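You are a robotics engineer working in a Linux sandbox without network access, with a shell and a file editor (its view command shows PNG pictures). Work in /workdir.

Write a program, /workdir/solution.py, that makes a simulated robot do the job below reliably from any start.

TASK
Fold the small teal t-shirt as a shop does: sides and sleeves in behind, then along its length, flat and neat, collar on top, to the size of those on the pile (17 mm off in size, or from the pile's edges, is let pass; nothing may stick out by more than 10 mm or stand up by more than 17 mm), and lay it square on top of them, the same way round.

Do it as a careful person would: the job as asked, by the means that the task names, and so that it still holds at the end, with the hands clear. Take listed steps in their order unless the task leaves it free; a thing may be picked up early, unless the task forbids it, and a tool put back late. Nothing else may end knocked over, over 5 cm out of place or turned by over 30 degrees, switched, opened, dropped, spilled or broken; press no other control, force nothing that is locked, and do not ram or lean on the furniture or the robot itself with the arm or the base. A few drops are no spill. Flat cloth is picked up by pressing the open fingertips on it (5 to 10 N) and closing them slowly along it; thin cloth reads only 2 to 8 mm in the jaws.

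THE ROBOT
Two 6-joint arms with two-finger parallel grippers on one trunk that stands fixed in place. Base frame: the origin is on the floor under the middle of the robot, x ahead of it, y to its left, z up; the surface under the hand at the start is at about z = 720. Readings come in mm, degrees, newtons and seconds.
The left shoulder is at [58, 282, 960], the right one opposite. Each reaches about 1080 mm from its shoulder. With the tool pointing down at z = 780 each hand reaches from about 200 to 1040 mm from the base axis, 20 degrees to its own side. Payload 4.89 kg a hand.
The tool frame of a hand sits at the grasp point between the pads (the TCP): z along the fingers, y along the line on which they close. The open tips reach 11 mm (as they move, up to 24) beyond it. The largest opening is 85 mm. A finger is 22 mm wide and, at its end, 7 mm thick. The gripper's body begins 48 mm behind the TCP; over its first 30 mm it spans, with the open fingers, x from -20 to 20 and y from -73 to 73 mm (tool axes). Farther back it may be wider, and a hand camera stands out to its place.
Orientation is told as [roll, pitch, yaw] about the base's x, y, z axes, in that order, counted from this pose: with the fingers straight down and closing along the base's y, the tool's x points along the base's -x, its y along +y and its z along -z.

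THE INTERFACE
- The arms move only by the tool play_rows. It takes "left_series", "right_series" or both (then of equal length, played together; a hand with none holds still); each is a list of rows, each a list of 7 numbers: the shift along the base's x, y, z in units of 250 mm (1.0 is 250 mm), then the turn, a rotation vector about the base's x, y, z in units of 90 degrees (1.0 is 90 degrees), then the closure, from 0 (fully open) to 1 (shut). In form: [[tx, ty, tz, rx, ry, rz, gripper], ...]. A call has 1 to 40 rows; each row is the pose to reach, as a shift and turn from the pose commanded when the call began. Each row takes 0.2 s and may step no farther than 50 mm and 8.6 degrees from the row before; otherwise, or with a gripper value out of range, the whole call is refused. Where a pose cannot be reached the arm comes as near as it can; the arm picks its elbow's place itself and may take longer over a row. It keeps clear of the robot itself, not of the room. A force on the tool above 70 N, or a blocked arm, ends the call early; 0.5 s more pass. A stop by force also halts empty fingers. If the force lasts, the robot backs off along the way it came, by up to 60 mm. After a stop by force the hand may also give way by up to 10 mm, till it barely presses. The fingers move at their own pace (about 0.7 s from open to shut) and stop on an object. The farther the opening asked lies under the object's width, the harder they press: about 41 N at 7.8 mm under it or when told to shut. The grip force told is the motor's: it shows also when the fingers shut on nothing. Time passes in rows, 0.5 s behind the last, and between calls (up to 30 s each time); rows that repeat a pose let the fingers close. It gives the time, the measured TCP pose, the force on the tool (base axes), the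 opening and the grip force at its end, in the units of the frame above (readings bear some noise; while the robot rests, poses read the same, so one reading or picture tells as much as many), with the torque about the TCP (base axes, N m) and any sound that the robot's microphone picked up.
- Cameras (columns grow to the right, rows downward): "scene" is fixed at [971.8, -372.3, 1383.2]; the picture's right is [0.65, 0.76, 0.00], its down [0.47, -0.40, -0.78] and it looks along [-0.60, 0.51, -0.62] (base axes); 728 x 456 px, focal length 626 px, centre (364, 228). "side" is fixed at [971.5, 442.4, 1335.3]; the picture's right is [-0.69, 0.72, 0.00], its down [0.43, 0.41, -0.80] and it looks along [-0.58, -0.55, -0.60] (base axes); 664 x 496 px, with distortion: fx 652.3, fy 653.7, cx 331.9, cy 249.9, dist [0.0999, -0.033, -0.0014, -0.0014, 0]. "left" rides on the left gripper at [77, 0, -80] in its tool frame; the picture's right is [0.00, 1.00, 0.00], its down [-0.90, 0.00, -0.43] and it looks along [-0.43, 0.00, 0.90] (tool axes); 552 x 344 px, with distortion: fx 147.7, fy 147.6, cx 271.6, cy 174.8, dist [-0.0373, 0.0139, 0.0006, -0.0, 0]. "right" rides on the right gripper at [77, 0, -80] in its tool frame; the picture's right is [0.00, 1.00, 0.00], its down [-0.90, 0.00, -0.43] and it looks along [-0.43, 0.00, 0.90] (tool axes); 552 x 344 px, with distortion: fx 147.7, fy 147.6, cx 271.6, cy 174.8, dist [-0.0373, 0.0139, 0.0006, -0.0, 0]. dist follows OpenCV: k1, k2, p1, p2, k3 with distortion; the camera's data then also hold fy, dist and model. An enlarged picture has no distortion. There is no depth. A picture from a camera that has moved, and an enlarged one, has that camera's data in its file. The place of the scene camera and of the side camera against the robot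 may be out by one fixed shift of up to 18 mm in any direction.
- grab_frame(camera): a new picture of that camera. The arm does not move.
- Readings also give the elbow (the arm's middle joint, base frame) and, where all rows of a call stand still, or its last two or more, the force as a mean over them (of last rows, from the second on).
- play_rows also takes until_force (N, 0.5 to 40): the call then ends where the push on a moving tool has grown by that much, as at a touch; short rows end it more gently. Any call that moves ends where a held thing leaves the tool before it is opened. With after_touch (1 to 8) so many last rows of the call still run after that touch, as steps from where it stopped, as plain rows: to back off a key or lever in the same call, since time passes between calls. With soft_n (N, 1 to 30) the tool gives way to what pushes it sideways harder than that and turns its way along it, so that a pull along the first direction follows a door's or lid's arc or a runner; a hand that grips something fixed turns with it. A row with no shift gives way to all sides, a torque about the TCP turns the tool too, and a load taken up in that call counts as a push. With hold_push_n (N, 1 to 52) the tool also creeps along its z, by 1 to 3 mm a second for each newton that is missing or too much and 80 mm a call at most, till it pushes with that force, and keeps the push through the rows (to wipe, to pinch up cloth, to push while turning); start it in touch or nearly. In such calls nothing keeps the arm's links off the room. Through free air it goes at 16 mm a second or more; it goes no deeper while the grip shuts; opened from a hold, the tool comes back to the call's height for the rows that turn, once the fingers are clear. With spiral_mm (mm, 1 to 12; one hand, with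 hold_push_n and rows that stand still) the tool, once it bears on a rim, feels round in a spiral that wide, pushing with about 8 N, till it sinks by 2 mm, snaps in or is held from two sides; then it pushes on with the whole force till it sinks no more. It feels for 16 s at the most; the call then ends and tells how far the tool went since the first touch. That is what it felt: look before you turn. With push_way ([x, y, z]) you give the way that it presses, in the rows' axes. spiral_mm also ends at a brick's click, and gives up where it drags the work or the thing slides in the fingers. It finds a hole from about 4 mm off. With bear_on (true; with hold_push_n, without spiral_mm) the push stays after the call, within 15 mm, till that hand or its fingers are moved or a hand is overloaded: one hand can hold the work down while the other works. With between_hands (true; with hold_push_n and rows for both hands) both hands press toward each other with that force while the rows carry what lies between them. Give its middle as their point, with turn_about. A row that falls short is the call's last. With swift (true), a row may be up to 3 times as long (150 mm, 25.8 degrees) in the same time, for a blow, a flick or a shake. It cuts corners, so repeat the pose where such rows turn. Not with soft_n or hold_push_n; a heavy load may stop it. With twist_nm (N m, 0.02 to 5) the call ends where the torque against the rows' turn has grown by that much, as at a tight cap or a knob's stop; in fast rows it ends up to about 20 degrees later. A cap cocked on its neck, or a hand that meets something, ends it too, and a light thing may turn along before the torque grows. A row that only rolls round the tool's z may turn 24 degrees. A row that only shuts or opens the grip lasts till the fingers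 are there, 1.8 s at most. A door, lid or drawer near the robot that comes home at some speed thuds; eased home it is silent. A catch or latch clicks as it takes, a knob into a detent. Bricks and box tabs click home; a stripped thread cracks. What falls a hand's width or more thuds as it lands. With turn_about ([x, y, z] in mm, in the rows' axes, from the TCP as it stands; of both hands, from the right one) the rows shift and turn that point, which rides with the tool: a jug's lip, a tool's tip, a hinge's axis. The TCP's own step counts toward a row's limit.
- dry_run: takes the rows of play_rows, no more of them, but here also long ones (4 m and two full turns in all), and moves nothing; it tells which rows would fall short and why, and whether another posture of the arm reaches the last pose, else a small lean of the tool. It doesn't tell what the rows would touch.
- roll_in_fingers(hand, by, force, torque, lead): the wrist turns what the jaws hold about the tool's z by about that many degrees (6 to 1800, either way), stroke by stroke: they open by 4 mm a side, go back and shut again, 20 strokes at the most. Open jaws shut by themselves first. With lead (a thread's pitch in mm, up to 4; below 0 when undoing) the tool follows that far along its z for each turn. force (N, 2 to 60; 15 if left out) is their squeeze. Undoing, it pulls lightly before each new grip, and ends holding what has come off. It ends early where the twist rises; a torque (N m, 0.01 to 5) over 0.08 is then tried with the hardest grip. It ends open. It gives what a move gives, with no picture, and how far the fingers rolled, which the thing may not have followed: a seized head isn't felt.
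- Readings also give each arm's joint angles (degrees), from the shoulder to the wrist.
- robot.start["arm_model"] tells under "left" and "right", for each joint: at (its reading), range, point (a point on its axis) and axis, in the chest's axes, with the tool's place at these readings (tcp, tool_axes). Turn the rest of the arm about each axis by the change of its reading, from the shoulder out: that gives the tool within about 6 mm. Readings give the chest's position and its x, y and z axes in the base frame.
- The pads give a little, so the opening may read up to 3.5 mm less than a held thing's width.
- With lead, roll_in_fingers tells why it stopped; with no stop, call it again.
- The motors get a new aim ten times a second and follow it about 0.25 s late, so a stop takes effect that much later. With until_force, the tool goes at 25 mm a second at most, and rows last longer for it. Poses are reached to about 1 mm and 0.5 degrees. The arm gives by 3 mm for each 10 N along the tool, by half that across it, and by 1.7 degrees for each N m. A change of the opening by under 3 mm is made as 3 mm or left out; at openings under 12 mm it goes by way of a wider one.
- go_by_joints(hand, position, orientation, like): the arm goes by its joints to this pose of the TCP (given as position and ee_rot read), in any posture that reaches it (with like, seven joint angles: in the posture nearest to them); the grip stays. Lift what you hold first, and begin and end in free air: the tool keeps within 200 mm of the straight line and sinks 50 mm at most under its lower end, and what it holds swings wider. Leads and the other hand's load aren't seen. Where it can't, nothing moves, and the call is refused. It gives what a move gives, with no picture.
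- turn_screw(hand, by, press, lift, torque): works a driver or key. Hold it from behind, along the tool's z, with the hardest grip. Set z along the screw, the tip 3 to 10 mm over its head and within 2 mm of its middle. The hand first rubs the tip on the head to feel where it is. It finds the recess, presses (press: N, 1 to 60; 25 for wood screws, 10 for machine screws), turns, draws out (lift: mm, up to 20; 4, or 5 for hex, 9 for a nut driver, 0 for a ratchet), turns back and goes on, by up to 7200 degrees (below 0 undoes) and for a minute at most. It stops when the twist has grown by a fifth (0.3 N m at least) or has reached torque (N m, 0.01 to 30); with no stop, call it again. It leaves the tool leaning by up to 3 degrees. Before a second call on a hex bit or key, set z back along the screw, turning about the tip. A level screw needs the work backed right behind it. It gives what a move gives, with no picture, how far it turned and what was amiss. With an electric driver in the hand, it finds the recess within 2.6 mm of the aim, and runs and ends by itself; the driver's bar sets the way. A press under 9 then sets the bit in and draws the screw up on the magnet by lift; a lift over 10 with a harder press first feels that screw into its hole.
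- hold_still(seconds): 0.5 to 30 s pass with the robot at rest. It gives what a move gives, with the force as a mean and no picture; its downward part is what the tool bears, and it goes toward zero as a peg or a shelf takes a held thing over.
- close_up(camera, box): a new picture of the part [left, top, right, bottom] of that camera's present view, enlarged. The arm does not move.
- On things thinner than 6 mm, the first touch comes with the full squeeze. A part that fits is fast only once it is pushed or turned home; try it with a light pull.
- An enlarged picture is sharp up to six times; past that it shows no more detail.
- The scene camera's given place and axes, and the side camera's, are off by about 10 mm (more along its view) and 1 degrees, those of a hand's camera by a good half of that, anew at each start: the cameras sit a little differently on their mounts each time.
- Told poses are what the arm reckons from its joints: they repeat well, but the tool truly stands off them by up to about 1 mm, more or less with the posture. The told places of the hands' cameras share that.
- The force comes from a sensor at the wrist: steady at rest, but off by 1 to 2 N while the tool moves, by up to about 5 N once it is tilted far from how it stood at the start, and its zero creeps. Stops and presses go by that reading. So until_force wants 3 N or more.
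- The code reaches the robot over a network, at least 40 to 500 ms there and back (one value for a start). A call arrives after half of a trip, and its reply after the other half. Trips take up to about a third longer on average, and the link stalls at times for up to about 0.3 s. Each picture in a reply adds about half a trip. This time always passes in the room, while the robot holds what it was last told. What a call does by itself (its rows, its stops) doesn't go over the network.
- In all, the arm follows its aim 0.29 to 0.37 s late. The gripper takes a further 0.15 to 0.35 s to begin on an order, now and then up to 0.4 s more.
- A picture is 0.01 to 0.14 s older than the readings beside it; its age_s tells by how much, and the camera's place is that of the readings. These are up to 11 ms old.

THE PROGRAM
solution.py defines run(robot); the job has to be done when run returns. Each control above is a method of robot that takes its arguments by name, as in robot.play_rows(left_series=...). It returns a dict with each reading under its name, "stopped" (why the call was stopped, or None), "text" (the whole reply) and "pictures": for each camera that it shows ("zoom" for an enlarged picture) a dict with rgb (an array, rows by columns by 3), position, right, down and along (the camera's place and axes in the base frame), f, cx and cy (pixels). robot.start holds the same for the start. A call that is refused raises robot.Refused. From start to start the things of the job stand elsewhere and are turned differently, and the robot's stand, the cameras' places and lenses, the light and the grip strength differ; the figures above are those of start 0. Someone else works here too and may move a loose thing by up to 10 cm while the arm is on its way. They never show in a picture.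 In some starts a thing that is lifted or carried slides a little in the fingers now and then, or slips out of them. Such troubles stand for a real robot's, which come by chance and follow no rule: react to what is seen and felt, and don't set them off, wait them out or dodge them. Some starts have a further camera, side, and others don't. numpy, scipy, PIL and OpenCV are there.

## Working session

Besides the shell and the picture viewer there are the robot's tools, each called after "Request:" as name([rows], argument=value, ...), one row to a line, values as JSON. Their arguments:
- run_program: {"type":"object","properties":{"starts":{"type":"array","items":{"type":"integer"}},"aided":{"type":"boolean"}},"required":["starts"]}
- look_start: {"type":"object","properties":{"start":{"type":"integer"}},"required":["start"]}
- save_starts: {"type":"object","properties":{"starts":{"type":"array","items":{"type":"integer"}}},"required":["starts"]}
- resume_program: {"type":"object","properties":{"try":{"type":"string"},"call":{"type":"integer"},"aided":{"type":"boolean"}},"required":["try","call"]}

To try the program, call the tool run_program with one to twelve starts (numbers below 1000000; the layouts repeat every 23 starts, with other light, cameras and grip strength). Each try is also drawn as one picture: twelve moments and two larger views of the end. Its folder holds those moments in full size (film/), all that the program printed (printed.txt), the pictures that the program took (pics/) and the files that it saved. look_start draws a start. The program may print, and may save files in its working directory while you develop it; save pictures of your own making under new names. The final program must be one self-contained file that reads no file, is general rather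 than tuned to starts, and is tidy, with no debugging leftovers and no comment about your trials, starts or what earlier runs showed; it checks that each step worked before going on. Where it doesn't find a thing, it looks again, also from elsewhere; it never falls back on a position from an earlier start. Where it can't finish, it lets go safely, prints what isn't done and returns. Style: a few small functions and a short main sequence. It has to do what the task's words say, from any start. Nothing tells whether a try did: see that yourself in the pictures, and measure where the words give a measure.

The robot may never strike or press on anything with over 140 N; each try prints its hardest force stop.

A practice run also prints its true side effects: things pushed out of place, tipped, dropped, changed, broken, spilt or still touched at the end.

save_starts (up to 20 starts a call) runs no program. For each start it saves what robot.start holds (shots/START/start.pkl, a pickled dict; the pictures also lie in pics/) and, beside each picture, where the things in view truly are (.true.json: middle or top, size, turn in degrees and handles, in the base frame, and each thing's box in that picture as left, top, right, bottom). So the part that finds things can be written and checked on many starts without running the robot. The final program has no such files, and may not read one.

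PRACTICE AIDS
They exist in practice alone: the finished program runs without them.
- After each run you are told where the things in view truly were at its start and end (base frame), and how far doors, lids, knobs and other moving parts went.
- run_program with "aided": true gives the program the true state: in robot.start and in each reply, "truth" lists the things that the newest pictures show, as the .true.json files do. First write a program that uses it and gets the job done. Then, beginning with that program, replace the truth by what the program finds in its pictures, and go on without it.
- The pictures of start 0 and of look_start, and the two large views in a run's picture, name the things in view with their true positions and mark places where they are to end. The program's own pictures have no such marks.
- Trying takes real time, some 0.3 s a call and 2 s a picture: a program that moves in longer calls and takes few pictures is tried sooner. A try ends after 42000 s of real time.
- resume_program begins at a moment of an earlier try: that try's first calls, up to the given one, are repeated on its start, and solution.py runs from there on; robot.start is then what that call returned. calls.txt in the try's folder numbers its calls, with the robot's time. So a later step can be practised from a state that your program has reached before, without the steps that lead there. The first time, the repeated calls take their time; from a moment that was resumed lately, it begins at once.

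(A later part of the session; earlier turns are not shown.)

```bash
cd /workdir/dev; sed -n 1,330p p_act.py
```

```text
# ---------------------------------------------------------------- looking

def parked(hand):
    return pose((250, 385 * SIDE[hand]), 300, gap=OPEN)


def approach(arms, spots):
    """Brings hands to these poses from above, once the other hand, unless it holds cloth, has gone aside."""
    ways = {hand: [arms.raised(hand, 90)] + [parked(hand)] * 3 for hand in HANDS if arms.at[hand][6] > 0}
    arms.move({**ways, **{hand: [arms.raised(hand, 90)] * 2 + [spot] * 2 for hand, spot in spots.items()}})


def view_from(arms, hand, spot):
    approach(arms, {hand: spot})
    arms.last_view = arms.picture(hand)
    return arms.last_view


def look(arms, centre, hand=None, z=6, height=385):
    """The shirt's points, seen from above a place, or else from places round it."""
    for shift in [(0, 0), (-120, 0), (120, 0), (0, -150), (0, 150)]:
        spot = pose(np.add(centre, shift), height, gap=OPEN)
        eye = hand or max(HANDS, key=lambda h: arms.spare_reach(h, spot)[0])
        points = shirt_points(arms, view_from(arms, eye, spot), z)
        if points is not None:
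            return points
    raise Failed('the teal shirt is nowhere to be seen')


def look_at_pile(arms, centre, height):
    """The pile's box, seen from above a place, or else from places round it."""
    for shift in [(0, 40), (-90, 90), (90, 90), (0, 160)]:
        found = pile_points(arms, view_from(arms, 'right', pose(np.add(centre, shift), 380, gap=OPEN)), height - RIM)
        if found:
            return pile_box(*found)
    raise Failed('the pile was not found')


def pile_height(arms, pictures):
    """How high the pile is, from where the rays to the middle of its top shirt meet."""
    found = [(arms.camera(picture)[0], pile_points(arms, picture, 50)) for picture in pictures]
    rays = np.array([(camera, [*pile_box(*top).centre, 50]) for camera, top in found if top])
    if len(rays) < 2:
        raise Failed("the pile's height could not be measured")
    cameras, middles = rays.swapaxes(0, 1)
    slopes = (middles - cameras) / (middles - cameras)[:, 2:]
    slopes -= slopes.mean(0)
    return 50 + RIM - (slopes * middles).sum() / ((slopes ** 2).sum() + 1e-4)


def first_look(arms):
    """Sets the table frame roughly, with the heap straight ahead; returns the heap's place."""
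    pictures = [dict(arms.robot.start['pictures'][hand], hand=hand) for hand in HANDS]
    for yaw, lean in [(0, -20), (0, 20), (60, 0), (-60, 0), (0, 0)]:
        patches = [shirt_points(arms, p, 25, centre=(600, 0), half=(500, 800)) for p in pictures]
        if any(patch is not None for patch in patches):
            heap = np.vstack([patch for patch in patches if patch is not None]).mean(0)
            edge = find_edge(arms, pictures, heap)
            if edge:
                arms.shift_frame(*edge)
                return np.array([np.linalg.norm(heap - edge[0]), 0])
        arms.move({hand: [pose(arms.at[hand], 385, yaw, (lean, 0), OPEN)] * 2 for hand in HANDS})
        pictures += [arms.picture(hand) for hand in HANDS]
    raise Failed("the shirt and the table's edge were not found")


def look_around(arms, heap):
    """Pictures the table from several sides, calibrates the cameras on that and refines the table frame."""
    pictures = []
    views = [(-60, 215, 385, 0, 0), (0, 190, 330, -75, 0), (0, 230, 260, 0, 14), (0, 250, 340, 65, 0)]
    for x, y, z, yaw, lean in views:
        arms.move({hand: [pose(heap + (x, y * side), z, yaw * side, (lean, 0), OPEN)] * 2
                   for hand, side in SIDE.items()})
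        pictures += [arms.picture(hand) for hand in HANDS]
    calibrate(arms, pictures)
    edge = find_edge(arms, pictures, heap)
    if edge:
        arms.shift_frame(*edge)
    return pictures


def survey(arms):
    """Sets the table frame on the free lane; returns the heap's place, the pile's box and its height."""
    heap = first_look(arms)
    pictures = look_around(arms, heap)
    sightings = [found[0].mean(0) for found in (pile_points(arms, picture, 50) for picture in pictures) if found]
    pile = look_at_pile(arms, np.median(sightings, 0) if sightings else parked('right')[:2], 60)
    half = (abs(pile.axis[0]) * pile.width + abs(pile.axis[1]) * pile.length) / 2
    arms.wall[1] = table_end(arms, pictures[1::2], pile.centre[1] - half - 25) - WALL_GAP
    pictures += [arms.last_view, view_from(arms, 'right', pose(pile.centre + (0, 170), 350, gap=OPEN))]
    height = pile_height(arms, pictures)
    pile = look_at_pile(arms, pile.centre, height)
    leftmost = left_bound(arms, pictures[::2], 200) - SPAN / 2 - 25
    between_arms = (arms.base['left'][1] + arms.base['right'][1]) / 2
    lane = min(max(between_arms, pile.centre[1] + half + SPAN / 2 + 45), leftmost)
    arms.wall[1] -= lane
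    arms.shift_frame((0, lane), 0)
    return heap - (0, lane), pile._replace(centre=pile.centre - (0, lane)), height


# ---------------------------------------------------------------- handling cloth

def over_edge(arms, hand, grip, bite):
    """The pose with the open fingertips pressed down, one on the table and one inside the cloth's edge."""
    z = np.interp(bite.gap, [30, 47], [-0.4, -1.4])
    middle = grip.edge - grip.outward * (bite.depth - bite.gap / 2)
    slants = np.arange(-45, 45.1, 0.5)
    for swing in sorted(range(-75, 76, 15), key=lambda angle: abs(angle - 1)):
        outward = toward(heading(grip.outward) + swing)
        yaw, along, tilt = jaw_yaw(outward, grip.yaw), perp(outward), outward * (grip.lean @ outward - bite.tilt)
        options = np.array([pose(middle, z, yaw, along * slant + tilt, bite.gap) for slant in slants])
        best = np.argmin(arms.shortfall(hand, options, 16) + np.abs(slants - grip.lean @ along) / 9)
        if arms.spare_reach(hand, options[best])[0] > 10:
            return options[best] + pose(along * np.clip(slants[best] / 2, -6, 6), 0)    # slanted, it stands on corners
    raise Failed(f'the {hand} hand does not reach the cloth')


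def seen_closely(arms, hand, grip):
    """The grip, set on the cloth's edge or corner as the hovering hand sees it."""
    points = shirt_points(arms, arms.picture(hand), centre=grip.edge, half=(70, 70), res=1.0)
    if points is not None:
        ahead, aside = (points - grip.edge) @ grip.outward, np.abs((points - grip.edge) @ perp(grip.outward))
        best = np.argmax(ahead - 0.9 * aside - 99 * (aside > 15))
        if -14 < ahead[best] < 30 and aside[best] <= 15:
            return grip._replace(edge=points[best])
    return grip


def touch_down(arms, spots):
    """Lowers the fingertips till they bear on the cloth; returns each hand's push, or None where it was stopped."""
    unloaded = {hand: arms.push(hand) for hand in spots}
    if not arms.move({hand: [spot + pose((0, 0), 18), spot, spot] for hand, spot in spots.items()}, [48, 11, 48]):
        return None
    for _ in range(3):
        light = [hand for hand in spots if arms.push(hand) - unloaded[hand] < 3]
        if light:
            arms.move({hand: [arms.shifted(hand, up=-1.5)] for hand in light})
    return {hand: arms.push(hand) - unloaded[hand] for hand in spots}


def pinch(arms, grips, bite, refine=True):
    """Presses the open fingertips across the cloth's edge, shuts them and lifts a little; retries a miss."""
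    if any(np.linalg.norm(a.edge - b.edge) < 80 for a, b in combinations(grips.values(), 2)):
        raise Mishap('the places to pinch lie too close together')
    for deeper in (0, 5, 10):
        approach(arms, {hand: over_edge(arms, hand, grip, bite) + pose((0, 0), 110) for hand, grip in grips.items()})
        aims = {hand: seen_closely(arms, hand, grip) if refine else grip for hand, grip in grips.items()}
        wider = bite._replace(depth=bite.depth + deeper, gap=bite.gap + deeper)
        pushes = touch_down(arms, {hand: over_edge(arms, hand, grip, wider) for hand, grip in aims.items()})
        if pushes:
            ease = {hand: (-grip.outward * bite.shove, np.clip((pushes[hand] - bite.force) / 3, -2.5, 3))
                    for hand, grip in grips.items()}
            arms.move({hand: [arms.shifted(hand, xy, up), arms.shifted(hand, xy, up, 0), arms.shifted(hand, xy, 17, 0)]
                       for hand, (xy, up) in ease.items()})
            grips = {hand: grip for hand, grip in grips.items() if not arms.holds(hand)}
        if not grips:
            return
    raise Mishap('the cloth could not be pinched')


def let_go(arms, onward, gap=28, up=70):
    """Opens the hands and draws them off the cloth, each along its own way."""
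    arms.move({hand: [arms.shifted(hand, way * far, high, gap) for far, high in [(0, 0), (26, 6), (34, up)]]
               for hand, way in onward.items()})


def carry(arms, ways, step=48):
    """Moves hands that hold cloth, and checks that they got there and still hold it."""
    arrived = arms.move(ways, step)
    if not all(arms.holds(hand) for hand in ways):
        raise Slipped('the shirt slipped from the fingers')
    if not arrived:
        raise Failed('an arm was stopped while carrying the shirt')


def hang_and_lay(arms, span, goal, yaws):
    """Lifts the shirt clear, pulls it taut and drags it in over the table's edge."""
    def abreast(*stations):
        return {hand: [pose((x, goal[1] + side * span / 2), z, yaws[hand], (lean, 0)) for x, z, lean in stations]
                for hand, side in SIDE.items()}

    carry(arms, {hand: [arms.raised(hand, 110), *way] for hand, way in abreast((0, 450, 0)).items()})
    arms.move({hand: [arms.shifted(hand, LEFT * side * 60)] for hand, side in SIDE.items()}, step=3, until_force=3)
    span = arms.at['left'][1] - arms.at['right'][1] - 5
    last = goal[0]
    while last > 0 and not all(arms.reaches(hand, way[0]) for hand, way in abreast((last, 8, -15)).items()):
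        last -= 10
    for out, low in [(-80, 110), (-70, 190), (-50, 260), (-10, 320), (50, 340)]:
        dip = [(out - 10, 380, 0), (out, low, 0), (out + 10 + low, 40, -15)]
        if arms.can_move(abreast(*dip)):
            break
    carry(arms, abreast(*dip, (last, 8, -15)))


def lay_out(arms, span, goal, yaws):
    hang_and_lay(arms, span, goal, yaws)
    let_go(arms, dict.fromkeys(HANDS, AHEAD), 32, 150)


def turn_over(arms, targets, height, bow=(0, 0)):
    """Carries the held edges over in an arc, which may bow aside."""
    reach = max(np.linalg.norm(target[:2] - arms.at[hand][:2]) for hand, target in targets.items())
    share = np.linspace(0, 1, int(reach / 35) + 3)[1:, None]
    along = share / 2 + (1 - np.cos(np.pi * share)) / 4
    arc = pose(bow, height - 16) * np.abs(np.sin(np.pi * share)) ** 0.6
    carry(arms, {hand: list(arms.at[hand] * (1 - along) + target * along + arc) for hand, target in targets.items()})


# ---------------------------------------------------------------- spreading

def take_heap(arms, points):
    """Pinches the two tips of the shirt that lie farthest apart, and returns the distance between the hands."""
    hull = cv2.convexHull(points.astype(np.float32))[:, 0]
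    tips = max(combinations(hull, 2), key=lambda pair: np.linalg.norm(pair[0] - pair[1]))
    tips = sorted(tips, key=lambda tip: -tip[1])
    across = -perp(unit(tips[0] - tips[1]))
    grips = {}
    for hand, tip, inset in zip(HANDS, tips, (20, 28)):
        middle = tip + inset * unit(points[np.linalg.norm(points - tip, axis=1) < 55].mean(0) - tip)
        grips[hand] = Grip(middle, across, heading(across) + FACING[hand], perp(across) * -8 * SIDE[hand])
    pinch(arms, grips, HEAP, refine=False)
    return np.linalg.norm(arms.at['left'][:2] - arms.at['right'][:2])


def open_up(arms, points):
    """Shakes the heap out by its tips, then by its sleeves, so that it lies open with the hem near."""
    hang_and_lay(arms, take_heap(arms, points), (400, 0), FACING)
    held = arms.at['left'][:2]
    let_go(arms, {'left': AHEAD}, 44)
    points = look(arms, (held[0] - 170, held[1] + 30), 'left')
    distance = np.linalg.norm(points - held, axis=1)
    sleeve = extreme(points[(distance > 130) & (distance < 205)], unit((-0.3, 1)))
    pinch(arms, {'left': Grip(sleeve + AHEAD * 12, LEFT, 0)}, LOOSE_SLEEVE)
    lay_out(arms, 370, (400, 0), FACING)


def hem_place(arms, pile):
    """Where the hem is to lie: far in but in easy reach, with the shirt clear of the pile."""
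    def drawback(place):
        end, lane = place
        gap = min(clearance(pile, (x, lane - (SPAN / 2 if x < end - 250 else 165))) for x in range(0, end, 20))
        strain = max(20 - arms.spare_reach(hand, pose((end + 10, lane + 85 * SIDE[hand]), 0))[0] for hand in HANDS)
        return (3 * max(0, 50 - gap) + np.interp(strain, [30, 110, 400], [0, 50, 3000])
                + np.interp(end, [360, 390, 430, 480], [215, 65, 20, 0]) - 0.1 * lane)

    end, lane = min(product([360, *range(390, 481, 10)], range(-100, 1, 10)), key=drawback)
    if not all(arms.reaches(hand, pose((end - 30, lane + 140 * SIDE[hand]), 8)) for hand in HANDS):
        raise Failed('the arms do not both reach far enough over the table to fold the shirt')
    return end, lane


def hem_corners(points, outward):
    """The corners of the edge that faces this way, by the side they lie on."""
    corners = {hand: extreme(points, outward + LEFT * SIDE[hand] * 0.8) for hand in HANDS}
    if not 250 < np.linalg.norm(corners['left'] - corners['right']) < 360:
        raise Mishap('the hem does not lie open')
    return corners


def lay_by_hem(arms, points, way, goal):
    """Takes the hem, which faces this way, by its corners and lays the shirt out again, collar near."""
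    corners = hem_corners(points, way)
    along = unit(corners['left'] - corners['right'])
    outward = -perp(along) * way[0]
    pinch(arms, {hand: Grip(corners[hand] - along * SIDE[hand] * 16, outward, FACING[hand]) for hand in HANDS}, HEM)
    lay_out(arms, 260, goal, FACING)


def turn_by_hem(arms, points, goal):
    """Takes each near hem corner with the opposite hand and lays the shirt out again, collar near, same face up."""
    corners = hem_corners(points, -AHEAD)
    outward = perp(unit(corners['left'] - corners['right']))
    first = max(HANDS, key=lambda hand: arms.spare_reach(hand, pose(corners[hand] + AHEAD * 230, 0))[0])
    second, side = OTHER[first], SIDE[first]
    inward = perp(outward) * -side
    leans = {hand: LEFT * -15 * SIDE[hand] for hand in HANDS}       # these keep the wrists apart
    pinch(arms, {first: Grip(corners[second] + inward * 16, outward, FACING[first])}, HEM)
    yaw, bearing = arms.at[first][3], heading(-inward)
    carry(arms, {first: [pose(corners[first] + toward(bearing + turn) * radius, z, yaw + turn, leans[first])
                         for turn, radius, z in [(12 * side, 265, 70), (45 * side, 230, 130), (85 * side, 230, 120)]]})
    near = shirt_points(arms, view_from(arms, second, pose(corners[first], 150, FACING[first], leans[second], 32)),
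                        centre=corners[first], half=(90, 90), res=1.0)
    corner = corners[first] if near is None else extreme(near, outward + inward * 0.6)
    pinch(arms, {second: Grip(corner - inward * 16, outward, FACING[first], leans[second])}, HEM)
    middle = (arms.at[first][:2] + arms.at[second][:2]) / 2
    carry(arms, {hand: [pose(middle + toward(side * angle) * radius, z, side * yaw, leans[hand] * (1 - angle / 90))
                        for angle, z, yaw in [(0, 200, first_yaw), (45, 380, 45), (90, 450, 90)]]
                 for hand, radius, first_yaw in [(first, 115, 0), (second, -115, -40)]})
    lay_out(arms, 260, goal, dict.fromkeys(HANDS, FACING[second]))


def whole(box):
    """The shirt's box, made up by what of its collar end hangs over the table's edge."""
    hidden = np.clip(LENGTH - box.length, 0, 45) * ((box.centre + box.axis * box.length / 2)[0] < -10)
    return box._replace(centre=box.centre + box.axis * hidden / 2, length=box.length + hidden)


def body_box(points):
    """The flat shirt's box, its axis from the middle of the hem end to the middle of the collar, where that shows."""
    box = fit_box(points, -AHEAD, (0.1, 0.5))
    stations = np.array([-0.3 * box.length, box.length / 2 - 20])
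    middle = profile(points, box.centre, box.axis, stations).mean(1)
    slope = np.diff(middle)[0] / np.diff(stations)[0] * (box.length > LENGTH - 15)
    return whole(box._replace(centre=box.centre + perp(box.axis) * (middle[0] - slope * stations[0]),
                              axis=unit(box.axis + slope * perp(box.axis))))


def lies_flat(points):
    """Whether the outline is that of a spread t-shirt with the collar near."""
    body = body_box(points)
    bounds = profile(points, body.centre, body.axis, np.array([-0.4, -0.1, 0.22, 0.48]) * body.length)
    hem, waist, sleeves, collar = np.diff(bounds)[:, 0]
    return body.axis[0] < -0.97 and 420 < body.length < 465 and min(hem, waist) > 285 and sleeves > 315 and collar < 180


def lies_smooth(points):
    """Whether the flat shirt has no pleats and both its sleeves stand well out."""
    body = body_box(points)
    along, across = (points - body.centre) @ body.axis + body.length / 2, (points - body.centre) @ perp(body.axis)
    return 4 * ((np.abs(across) < 160) & (along < 370)).sum() > AREA and min(across.max(), -across.min()) > 182


def spread(arms, heap, pile):
    """Brings the shirt to lie flat and face down, collar near; returns its points."""
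    goal = hem_place(arms, pile)
    open_up(arms, look(arms, heap, z=8, height=330))
    points = look(arms, (220, 0))
    if shows_print(arms, arms.last_view):
```

```bash
cd /workdir/dev; sed -n 330,600p p_act.py; cat tail.py; cat mk.sh lg.sh
```

```text
    if shows_print(arms, arms.last_view):
        lay_by_hem(arms, points, -AHEAD, goal)
    else:
        turn_by_hem(arms, points, goal)
    for tries_left in (2, 1, 0):
        points = look(arms, (goal[0] - 200, goal[1]))
        if shows_print(arms, arms.last_view):
            raise Mishap('the shirt lies face up')
        if lies_flat(points) and (lies_smooth(points) or not tries_left):
            return points
        if tries_left:
            lay_by_hem(arms, points, AHEAD, goal)
    raise Mishap('the shirt does not lie flat')


# ---------------------------------------------------------------- folding

class Side:
    """One hand's half of the flat shirt. Places on it are so far from the collar's end and so far out."""

    def __init__(self, flat, hand, crease):
        self.flat, self.hand, self.crease, self.body = flat, hand, crease, body_box(flat)
        self.collar = self.body.centre + self.body.axis * self.body.length / 2
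        self.outward = -perp(self.body.axis) * SIDE[hand]
        self.hip = self.body.length - 55

    def place(self, station, out):
        return self.collar - self.body.axis * station + self.outward * out

    def station(self, points):
        return (self.collar - points) @ self.body.axis

    def bound(self, points, station):
        """How far out the cloth reaches at this station."""
        bounds = profile(points, self.collar, self.body.axis, np.arange(-15, 16, 5) - station)
        return abs(np.median(bounds[:, HANDS.index(self.hand)]))

    def sleeve_tip(self, points, beyond=0):
        stations = self.station(points)
        return extreme(points[(stations > beyond) & (stations < 200)], self.outward + self.body.axis / 5)


def fold_edge(arms, side, points):
    """Turns the side's edge in, held near the hem."""
    hand, edge = side.hand, side.bound(points, side.hip)
    pinch(arms, {hand: Grip(side.place(side.hip, edge), side.outward, 0)}, SIDE_EDGE)
    target = side.place(side.hip - 4, 2 * side.crease - edge + 6)
    turn_over(arms, {hand: pose(target, 16, arms.at[hand][3], side.outward * 25)}, 50)


def fold_sleeve(arms, side, points, pile):
    """Turns the sleeve in, back to the station that it was dragged from, and draws it on till the crease is right."""
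    hand, outward = side.hand, side.outward
    dragged = np.clip(side.station(side.sleeve_tip(points)) - side.station(side.sleeve_tip(side.flat)), 15, 58)
    tip = side.sleeve_tip(points, 100 + min(dragged, 50))
    inset = max(0, 52 - clearance(pile, tip))
    pinch(arms, {hand: Grip(tip - outward * inset, outward, 0)}, SLEEVE, refine=not inset)
    span = (arms.at[hand][:2] - side.collar) @ outward
    station = side.station(arms.at[hand][:2]) - dragged + np.interp(span + inset, [180, 200], [-5, 3])
    target = pose(side.place(station, 2 * side.crease - span + 20), 24, arms.at[hand][3])
    turn_over(arms, {hand: target}, 80, -side.body.axis * dragged * 0.4)
    for gain, lean in [(1.5, 0), (2, 45)]:
        near = shirt_points(arms, arms.wide_picture(hand), centre=side.place(120, side.crease), half=(130, 70), res=1.0)
        excess = 0 if near is None else side.bound(near, 85) - side.crease
        target = target + pose(-outward * np.clip(gain * excess, 0, 40), 0, 0, outward * lean)
        carry(arms, {hand: [target]})


def fold_side(arms, side, points, pile):
    """Turns one side in, first its edge, then its sleeve, each again if it still sticks out; returns the points."""
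    def sticks_out(stations):
        return max(side.bound(points, station) for station in stations) > side.crease + 35

    for turn, stations in [(fold_edge, [side.hip]), (partial(fold_sleeve, pile=pile), [60, 100, 140, 180])]:
        for _ in range(3):
            if sticks_out(stations):
                with suppress(Slipped):
                    turn(arms, side, points)
                let_go(arms, {side.hand: -side.outward})
                points = look(arms, side.body.centre, side.hand, z=8)
        if sticks_out(stations):
            raise Mishap(f'the {side.hand} side does not stay folded')
    return points


def fold_sides(arms, flat, pile):
    """Folds both sides in, to the pile's width; returns the strip's points."""
    left = Side(flat, 'left', (pile.width - SPREAD) / 2)
    points = fold_side(arms, left, flat, pile)
    excess = np.mean([left.bound(points, station) for station in (70, 110, 150)]) - left.crease
    return fold_side(arms, Side(flat, 'right', left.crease - np.clip(excess / 2, -4, 5)), points, pile)


def fold_length(arms, points, pile):
    """Turns the hem over onto the collar end; returns the packet's box, its axis toward the crease."""
    strip = whole(fit_box(points, -AHEAD, (0.5, 0.87)))
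    sideways = {hand: -perp(strip.axis) * SIDE[hand] for hand in HANDS}
    crease = strip.centre + strip.axis * (strip.length / 2 - pile.length - 2)
    middle = np.median(profile(points, strip.centre, strip.axis, np.arange(30, 131, 20) - strip.length / 2).mean(1))
    across = (points - strip.centre) @ perp(strip.axis) - middle
    hem = {hand: extreme(points[np.abs(across + SIDE[hand] * 52) < 5], -strip.axis) for hand in HANDS}
    pinch(arms, {hand: Grip(hem[hand], -strip.axis, FACING[hand], way * -9) for hand, way in sideways.items()}, STRIP)
    apart = (arms.at['left'][:2] - arms.at['right'][:2]) @ sideways['left']
    flaps = {hand: (crease - arms.at[hand][:2]) @ strip.axis for hand in HANDS}
    turn_over(arms, {hand: pose(crease + strip.axis * flaps[hand] + way * apart / 2, 26, arms.at[hand][3],
                                strip.axis * -35 - way * 9) for hand, way in sideways.items()}, 140)
    let_go(arms, dict.fromkeys(HANDS, strip.axis))
    along = (look(arms, strip.centre + strip.axis * strip.length / 4, z=14, height=300) - strip.centre) @ strip.axis
    ends = np.percentile(along, 1) - 3, max(np.percentile(along, 99.9) + 2, strip.length / 2 - 2)
    if ends[1] - ends[0] > pile.length + 60:
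        raise Mishap('the length fold did not hold')
    return Box(strip.centre + strip.axis * np.mean(ends), -strip.axis, ends[1] - ends[0], strip.width)


def fold(arms, heap, pile):
    """Spreads and folds the shirt, beginning anew after a mishap; returns the packet's box."""
    for tries_left in (1, 0):
        try:
            return fold_length(arms, fold_sides(arms, spread(arms, heap, pile), pile), pile)
        except Mishap as problem:
            if not tries_left:
                raise
            print('Beginning anew:', problem)
            withdraw(arms)
            heap = look(arms, (220, 0)).mean(0)


# ---------------------------------------------------------------- stacking

def crease_pose(arms, hand, box, along, z, pitch, hold):
    """A pose on the crease. Reach and room are gained by pitching about it, as any other turn would skew the layers."""
    skew = hold.skew * toward(np.interp(z, [90, 125], [0, 90]))
    place = box.centre + box.axis * (along - skew[0]) + perp(box.axis) * hold.across
    pitch = min(pitch, hold.pitch)
    pitches = np.arange(pitch - 15, np.interp(z, [0, 220], [46, 77]), 1.5)
    turns = (Rotation.from_euler('ZYX', [(heading(box.axis), -option, hold.slant) for option in pitches], degrees=True)
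             * Rotation.from_euler('z', FACING[hand], degrees=True))
    options = np.array([pose(place, z + skew[1], *attitude(turn)) for turn in turns])
    return options[np.argmin(arms.shortfall(hand, options) + np.abs(pitches - pitch) / 9)]


def laying_way(arms, hand, pile, height, length, hold, lack=0):
    """The poses that hang the shirt's ends over the pile's far edge and draw its crease to the near one."""
    far, near = pile.length / 2 + 25 - 1.3 * lack, 24 - length / 2
    return np.array([crease_pose(arms, hand, pile, along, height + up, pitch, hold) for along, up, pitch in [
        (far - 60, 260, 20), (far, 255, 20), (far, 185 + min(50, 2 * lack), 20),
        (near + 140, 165, 25), (near + 75, 90, 35), (near + 28, 26, 45), (near, 20, 45)]])


def crease_grip(packet, hand, hold):
    return Grip(packet.centre + packet.axis * packet.length / 2 + perp(packet.axis) * hold.across, packet.axis,
                heading(packet.axis) + FACING[hand], perp(packet.axis) * hold.slant)


def choose_holds(arms, packet, pile, height):
    """How the hands hold the crease, slanted as little as lets them lay it; also how much reach or room each lacks."""
    def feasible(hand, hold):
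        slant = over_edge(arms, hand, crease_grip(packet, hand, hold), CREASE)[4:6] @ perp(packet.axis)
        hold = hold._replace(slant=slant)
        return hold, arms.shortfall(hand, laying_way(arms, hand, pile, height, pile.length, hold)).max()

    def best(hand, *choices):
        options = [feasible(hand, hold) for hold in starmap(Hold, product(*choices))]
        return min(options, key=lambda option: option[1] - option[0].pitch + abs(option[0].across) / 99)

    right, cramped = best('right', range(5, -29, -3), (45, 3), (-66,))
    left, lack = best('left', np.arange(np.clip(right.slant - 10, -30, -5), -31, -3), (right.pitch,), (66, 78))
    return {'left': left, 'right': right}, {'left': lack, 'right': cramped}


def slide_pile(arms, pile, height, shift):
    """Slides the whole pile a little, with the fingertips pressed on its middle."""
    spot = pose(pile.centre - shift / 2, height, heading(pile.axis), gap=OPEN)
    approach(arms, {'right': spot + pose((0, 0), 60)})
    arms.move({'right': [spot + pose((0, 0), 25)]})
    arms.move({'right': [spot + pose((0, 0), -25)]}, step=3, until_force=3)
    arms.move({'right': [arms.at['right']] * 4 + [arms.shifted('right', shift)]}, step=8, hold_push_n=8)
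    arms.resync('right')
    arms.move({'right': [arms.shifted('right', up=60)]})
    return look_at_pile(arms, pile.centre + shift, height)


def bring_in_reach(arms, packet, pile, height):
    """Finds the pile again, and slides it a little where an arm lacks the reach or the room to lay the shirt on it."""
    pile = look_at_pile(arms, pile.centre, height)
    lack = choose_holds(arms, packet, pile, height)[1]
    wanted = unit(arms.base['left'][:2] - pile.centre) * lack['left'] + LEFT * lack['right']
    goal = pile.centre + unit(wanted) * min(np.linalg.norm(wanted) + 8, NUDGE)
    for _ in range(2):
        if np.linalg.norm(wanted) > 12 and np.linalg.norm(goal - pile.centre) > 8:
            pile = slide_pile(arms, pile, height, goal - pile.centre)
    return pile


def lift_packet(arms, packet, height, holds):
    """Pinches the crease and lifts the folded shirt till it hangs clear of the pile; returns the holds as taken."""
    pinch(arms, {hand: crease_grip(packet, hand, hold) for hand, hold in holds.items()}, CREASE, refine=False)
    middle, sideways = np.mean([arms.at[hand][:2] for hand in HANDS], 0), perp(packet.axis)
    holds = {hand: Hold(at[4:6] @ sideways, holds[hand].pitch, (at[:2] - packet.centre) @ sideways,
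                        (at[:2] - middle) @ packet.axis) for hand, at in arms.at.items()}
    carry(arms, {hand: [crease_pose(arms, hand, packet, along, height + up, 0, hold)
                        for along, up in [(80, 70), (30, 190), (30, 260)]] for hand, hold in holds.items()}, 35)
    return holds


def stack(arms, packet, pile, height):
    """Lays the folded shirt on the pile from the far edge, so that the collar comes on top; returns the holds."""
    holds, lack = choose_holds(arms, packet, pile, height)
    holds = lift_packet(arms, packet, height, holds)
    sway = min(5, lack['right'] / 8) - 0.28 * holds['right'].slant      # slanted fingers push the cloth aside
    aim = pile._replace(centre=pile.centre + perp(pile.axis) * sway)
    carry(arms, {hand: list(laying_way(arms, hand, aim, height, packet.length, hold, lack['left']))
                 for hand, hold in holds.items()}, [35, 35, 20] + [22] * 4)
    let_go(arms, dict.fromkeys(HANDS, -pile.axis), 26)
    return holds


def pat(arms, pile, height, holds):
    """Presses the folds down along both sides, each hand as far as it reaches."""
    holds = {hand: Hold(hold.slant, hold.pitch, SIDE[hand] * (pile.width / 2 - 20)) for hand, hold in holds.items()}
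    for along, z in zip(np.linspace(20 - pile.length / 2, 55, 4), (9, 11, 11, 11)):
        spots = {hand: crease_pose(arms, hand, pile, along, height, 12, hold) + pose((0, 0), 0, gap=12)
                 for hand, hold in holds.items()}
        arms.move({hand: [spot + pose((0, 0), up) for up in (65, 40, z, z, 65)] for hand, spot in spots.items()
                   if hand == 'right' or arms.spare_reach(hand, spot)[0] > 8}, step=[48, 48, 16, 16, 48])
    arms.move({hand: [arms.shifted(hand, LEFT * 60, 85)] for hand in HANDS})


def check_result(arms, pile, height):
    points = look(arms, pile.centre + (0, 30), 'right', z=height + 12, height=380) - pile.centre
    for way, size in [(pile.axis, pile.length), (perp(pile.axis), pile.width)]:
        ends = np.percentile(points @ way, (0.1, 99.9))
        if max(abs(ends[1] - ends[0] - size), *np.abs(np.abs(ends) - size / 2)) > TOLERANCE:
            raise Failed("the shirt lies on the pile, but is off the pile's size or edges")
    if not shows_print(arms, arms.last_view):
        raise Failed('the shirt lies on the pile, but not with its front on top')


def withdraw(arms):
    """Sets down what the hands still hold and takes them clear."""
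    holding = [hand for hand in HANDS if arms.at[hand][6] == 0]
    if holding:
        to_lane = (200, 0) - np.mean([arms.at[hand][:2] for hand in holding], 0)
        if min(arms.at[hand][2] for hand in holding) > 120:
            arms.move({hand: [arms.shifted(hand, to_lane), arms.shifted(hand, to_lane, 90 - arms.at[hand][2])]
                       for hand in holding})
        arms.move({hand: [arms.shifted(hand, gap=40)] * 2 for hand in holding})
    arms.move({hand: [arms.raised(hand, 150), parked(hand)] for hand in HANDS})


def run(robot):
    arms = Arms(robot)
    try:
        heap, pile, height = survey(arms)
        packet = fold(arms, heap, pile)
        pile = bring_in_reach(arms, packet, pile, height)
        holds = stack(arms, packet, pile, height)
        pat(arms, pile, height, holds)
        check_result(arms, pile, height)
    except (Failed, robot.Refused) as problem:
        print('Not done:', problem)
    withdraw(arms)


# ================================================================ dev only
import time, json, traceback, inspect
TUNE = {}
VARIANTS = {}
#VARIANTS#
_T0 = time.time()
_ARMS = []


def note(*a):
    with open('log.txt', 'a') as f:
        print(*a, file=f)


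class Spy:
    def __init__(s, robot):
        s.r, s.start, s.Refused, s.n, s.last = robot, robot.start, robot.Refused, 0, None
        s.truth(robot.start)

    def truth(s, r):
        for t in r.get('truth', []) or []:
            if 'teal' in t['name'] and _ARMS:
                L = lambda p: np.round(_ARMS[0].local(p)).astype(int).tolist()
                line = f"      T {[L(p) for p in t.get('own_corners', [])]} neck {L(t['neck']) if 'neck' in t else None} open {t.get('lies_open')} top {t.get('top_z')}"
                if line != s.last:
                    note(line)
                s.last = line

    def __getattr__(s, name):
        def call(**k):
            r = getattr(s.r, name)(**k)
            s.n += 1
            who = '>'.join(f.function for f in inspect.stack()[1:7][::-1] if f.function not in ('g', '<lambda>', 'carried', 'laid', 'turned', 'move', 'run', '_run', 'carry', 'picture', '<module>', '<listcomp>', '<dictcomp>'))
            if name == 'play_rows':
                a = _ARMS[0]
                keep = a.reading, dict(a.at)
                a.reading = r
                out = []
                for h in HANDS:
                    if h + '_series' in k:
                        a.resync(h)
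                        out.append(f"{h[0]}{np.round(a.at[h][:6]).astype(int).tolist()} F{r[h + '_force']} w{r[h + '_grip_width']}".replace(', ', ' '))
                a.reading, a.at = keep
                note(f"{s.n} [{time.time() - _T0:.0f}s t={r['t']:.1f}] {who}", *out, (r['stopped'] or '')[:60],
                     [l[:150] for l in r['text'].split('\n') if 'short' in l] or '')
            elif name == 'dry_run':
                note(s.n, 'dry', r['text'][:130])
            else:
                note(s.n, name, k.get('camera'), who)
            s.truth(r)
            return r
        return call


_init, _run = Arms.__init__, run


def _spy_init(s, robot):
    _ARMS[:] = [s]
    _init(s, robot)


Arms.__init__ = _spy_init
_shift = Arms.shift_frame


def _spy_shift(s, *a):
    _shift(s, *a)
    note('FRAME', json.dumps([s.origin.round(1).tolist(), round(float(s.turn.as_rotvec(degrees=True)[2]), 2),
                              {h: m.round(2).tolist() for h, m in s.mount.items()}]))


Arms.shift_frame = _spy_shift


def _tell(name):
    f = globals()[name]

    def g(*a, **k):
        r = f(*a, **k)
        with np.printoptions(precision=2, suppress=True):
            note('   =', name, str(r).replace('array', '').replace('np.float64', '')[:260])
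        return r
    globals()[name] = g


for _n in ('survey', 'look_at_pile', 'hem_place', 'lies_flat', 'lies_smooth', 'hem_corners', 'seen_closely', 'table_end', 'pile_height', 'touch_down'):
    _tell(_n)


def _shot():
    r = _ARMS[0].robot
    r.grab_frame(camera='side' if 'side' in r.start['pictures'] else 'scene')


def _zoom(point, size=260):
    a = _ARMS[0]
    for cam in ('scene', 'side'):
        c = a.robot.start['pictures'].get(cam)
        if c and 'position' in c:
            d = a.turn.apply(point) + a.origin - c['position']
            u, v, w = [d @ np.array(c[k]) for k in ('right', 'down', 'along')]
            x, y, r = c['cx'] + c['f'] * u / w, c['cy'] + c['f'] * v / w, c['f'] * size / w
            H, W = c['rgb'].shape[:2]
            box = [int(max(0, x - r)), int(max(0, y - r * .8)), int(min(W, x + r)), int(min(H, y + r * .8))]
            if box[2] - box[0] > 40 and box[3] - box[1] > 40:
                try:
                    a.robot.close_up(camera=cam, box=box)
                except Exception as e:
                    note('zoom', e)


_carry = carry


def carry(arms, ways, *a):
    _carry(arms, ways, *a)
    who = [f.function for f in inspect.stack()[1:2]]
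    if 'stack' in who and arms.at['left'][2] < 150:
        p = np.mean([arms.at[h][:3] for h in ways], 0)
        _zoom(np.r_[p[:2] + (60 * (p[2] < 120), 0), max(p[2] - 110, 40)], 200)


_stack, _pat, _fold_side = stack, pat, fold_side


def print(*a):
    note('PRINT', *a)


def note(*a):
    with open('log.txt', 'a') as f:
        f.write(' '.join(map(str, a)) + '\n')


def _stereo(arms, pile, height):
    for dx, dy in ((35, 75), (35, -5), (-35, 35)):
        spot = pose(pile.centre + (dx + 15, dy), height + 200, gap=OPEN)
        view_from(arms, 'right', spot)


def fold_side(arms, side, points, pile):
    with np.printoptions(precision=3, suppress=True):
        note('   = body', side.body, side.hand, round(side.crease, 1))
    points = _fold_side(arms, side, points, pile)
    note('   = bounds', [round(side.bound(points, x)) for x in (60, 100, 140, 180, 260, side.hip)])
    return points


_choose = choose_holds


def choose_holds(*a):
    holds, lack = _choose(*a)
    note('   = hold', round(holds['right'].slant), holds['right'].pitch, round(lack['right']), round(holds['left'].slant), holds['left'].across, round(lack['left']))
    return holds, lack


def stack(arms, packet, pile, height):
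    note('   = packet', packet, pile, height)
    return _stack(arms, packet, pile, height)


def pat(arms, pile, height, holds):
    _pat(arms, pile, height, holds)

    arms.move({h: [parked(h)] for h in HANDS})
    _zoom(np.r_[pile.centre, height], 170)


def run(robot):
    key = tuple(round(x) for h in HANDS for x in robot.start[h + '_position'])
    TUNE.update(VARIANTS.get(key, {}))
    note('KEY', key, VARIANTS.get(key, {}))
    try:
        globals().get('experiment', _run)(Spy(robot))
    except Exception:
        note(traceback.format_exc())


def resumed(robot, frame):
    """Arms for a resumed try."""
    robot.start = dict(robot.start, pictures={h: dict(f=147.7, cx=271.6, cy=174.8) for h in HANDS + ('side',)})
    arms = Arms(robot)
    arms.mount = {h: np.array(m) for h, m in frame[2].items()}
    arms.shift_frame(frame[0][:2], frame[1])
    for h in HANDS:
        w = robot.start[h + '_grip_width']
        arms.at[h][6] = 0 if w < 15 else min(w, OPEN)
    return arms
#!/bin/bash
cd /workdir/dev; python3 - $1 <<'P'
import pickle,os,sys
V={}
if os.path.exists('variants.py'): exec(open('variants.py').read())
K={}
for n,v in V.items():
    s=pickle.load(open(f'/workdir/shots/{n}/start.pkl','rb')); k=tuple(round(x) for h in('left','right') for x in s[h+'_position']); assert k not in K,n; K[k]=v
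open('../solution.py','w').write(open('p_base.py').read()+open('p_act.py').read()+open('tail.py').read().replace('#VARIANTS#','VARIANTS = %r'%K)+(open(sys.argv[1]).read() if sys.argv[1:] else ''))
P
python3 -m py_compile ../solution.py && echo built
#!/bin/bash
f=/workdir/runs/$1/log.txt; [ -f $f ] || f=$(ls /workdir/runs/$1*/log.txt|head -1)
sed 's/\[\[//;s/\]\]//;s/, / /g;s/np.float64//g' $f | grep -v -e close_up -e seen_closely -e KEY -e FRAME -e grab_frame -e 'view_from' -e ' dry ' | cut -c1-170
```

```bash
cd /workdir; ls; ls runs 2>/dev/null | tail -30; cat dev/end.py; cat dev/lk.py
```

```text
__pycache__
dev
pics
runs
shots
solution.py
start0
023_start40
023_start41
023_start42
023_start45
023_start64
023_start66
024_start110
024_start47
024_start48
024_start50
024_start54
024_start55
024_start57
024_start59
024_start61
024_start65
024_start87
024_start89
025_start105
025_start112
025_start133
025_start156
025_start52
025_start53
025_start63
025_start73
025_start78
025_start80
025_start82
025_start84
import sys
from fin import *
exec(open('p_act.py').read())
def last_pile(L):
    m=re.findall(r'= look_at_pile Box\(centre=\((.*?)\), axis=\((.*?)\), length=\((.*?)\), width=\((.*?)\)\)',L)[-1]
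    return Box(*[np.array(eval(x)) for x in m])
if __name__=='__main__':
  run=sys.argv[1]; S=sys.argv[2:] or sorted([d.split('start')[1] for d in glob.glob(f'../runs/{run}_start*')],key=int); ims=[]
  for s in S:
    d=f'../runs/{run}_start{s}'; a,P=pics(d); L=open(d+'/log.txt').read(); m=packet_of(L)
    fn=[p for p in P if 'check_result' in p[1]][-1:]
    if not fn: print(s,'no end',re.findall('PRINT.*',L)); continue
    h=m[-1]; pile=last_pile(L); b=framed(a,pile.centre,pile.axis); p=fn[0]
    pts=shirt_points(b,dict(load(p[2]),hand=p[3]),h+12,centre=(0,0),half=(170,150),res=1.0)
    x=np.percentile(pts[:,0],(.03,99.97)); y=np.percentile(pts[:,1],(.03,99.97))
    pr=profile(pts,np.zeros(2),AHEAD,[-85,-40,0,40,75])
    sh=[pts[abs(pts[:,1]-c)<3][:,0].max() for c in(72,-72)]
    out='s%-3s size %3.0f x %3.0f | near %3.0f far %3.0f left %3.0f right %3.0f | L %s R %s shoulders %3.0f %3.0f'%(s,np.ptp(x),np.ptp(y),-x[0]-114.5,x[1]-114.5,y[1]-94.5,-y[0]-94.5,(pr[:,1]-94.5).round().astype(int),(-pr[:,0]-94.5).round().astype(int),*sh)
    t=re.findall(r'^      T (\[\[.*?\]\]) neck (\[.*?\]) open \S+ top (\S+)',L,re.M)
    if t:
        Q=np.array(eval(t[-1][0])+[eval(t[-1][1])],float); F=lambda q:'(%d %d)'%((q[:2]-pile.centre)@pile.axis,(q[:2]-pile.centre)@perp(pile.axis))
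        out+=' hem '+F(Q[0])+F(Q[1])+' neck '+F(Q[4])+' top %d'%(float(t[-1][2])-782)
    print(out)
    im=tile(b,p[2],p[3],(0,0),(150,125),0.8,h+12,f's{s}',0); cv2.rectangle(im,(156-118,187-143),(156+118,187+143),(255,255,255),1); ims.append(im)
  mont(ims,6,'v.png',(312,375))
import sys,re,glob,json,os
from p_base import *
from vis import load
from mont import mont
import pickle
def arms_of(d):
    L=open(d+'/log.txt').read(); o,ang,m=json.loads(re.findall(r'FRAME (.*)',L)[-1])
    a=Arms.__new__(Arms); a.origin=np.array(o); a.turn=Rotation.from_euler('z',ang,degrees=True); a.mount={h:np.array(v) for h,v in m.items()}
    return a,L
def pics(d,pat='look>view_from'):
    a,L=arms_of(d); Z=sorted(glob.glob(d+'/pics/*_zoom.png')); C=re.findall(r'^(\d+) close_up (\w+) (.*)$',L,re.M)
    Z=Z[len(Z)-len(C):]
    return a,[(int(n),who,f,h) for (n,h,who),f in zip(C,Z) if re.search(pat,who)]
def tile(a,f,h,centre=(220,0),half=(300,300),res=2,z=6,label='',step=100):
    rgb,grid=top_view(a,dict(load(f),hand=h),z,centre,half,res); g=rgb[is_teal(rgb)]
    im=np.clip(rgb*(150/np.percentile(g[:,1],70) if len(g)>50 else 1),0,255).astype(np.uint8)
    if step:
        im[np.abs((grid[:,0,0]+res/2)%step)<res,::6]=255; im[::6,np.abs((grid[0,:,1]+res/2)%step)<res]=255
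    im=im[::-1,::-1,::-1].copy(); cv2.putText(im,label,(2,im.shape[0]-4),0,.4,(0,255,255)); return im
if __name__=='__main__':
    run=sys.argv[1]; idx=[int(i) for i in sys.argv[2].split(',')]; res=float(sys.argv[3]); cols=int(sys.argv[4]); S=sys.argv[5:] or sorted([d.split('start')[1] for d in glob.glob(f'../runs/{run}_start*')],key=int)
    ims=[]
    for s in S:
        a,P=pics(f'../runs/{run}_start{s}')
        for i in idx:
            ims.append(tile(a,P[i][2],P[i][3],res=res,label=f's{s} #{P[i][0]}') if -len(P)<=i<len(P) else np.zeros((10,10,3),np.uint8))
    mont(ims,cols,'v.png',(int(600/res),)*2)
```

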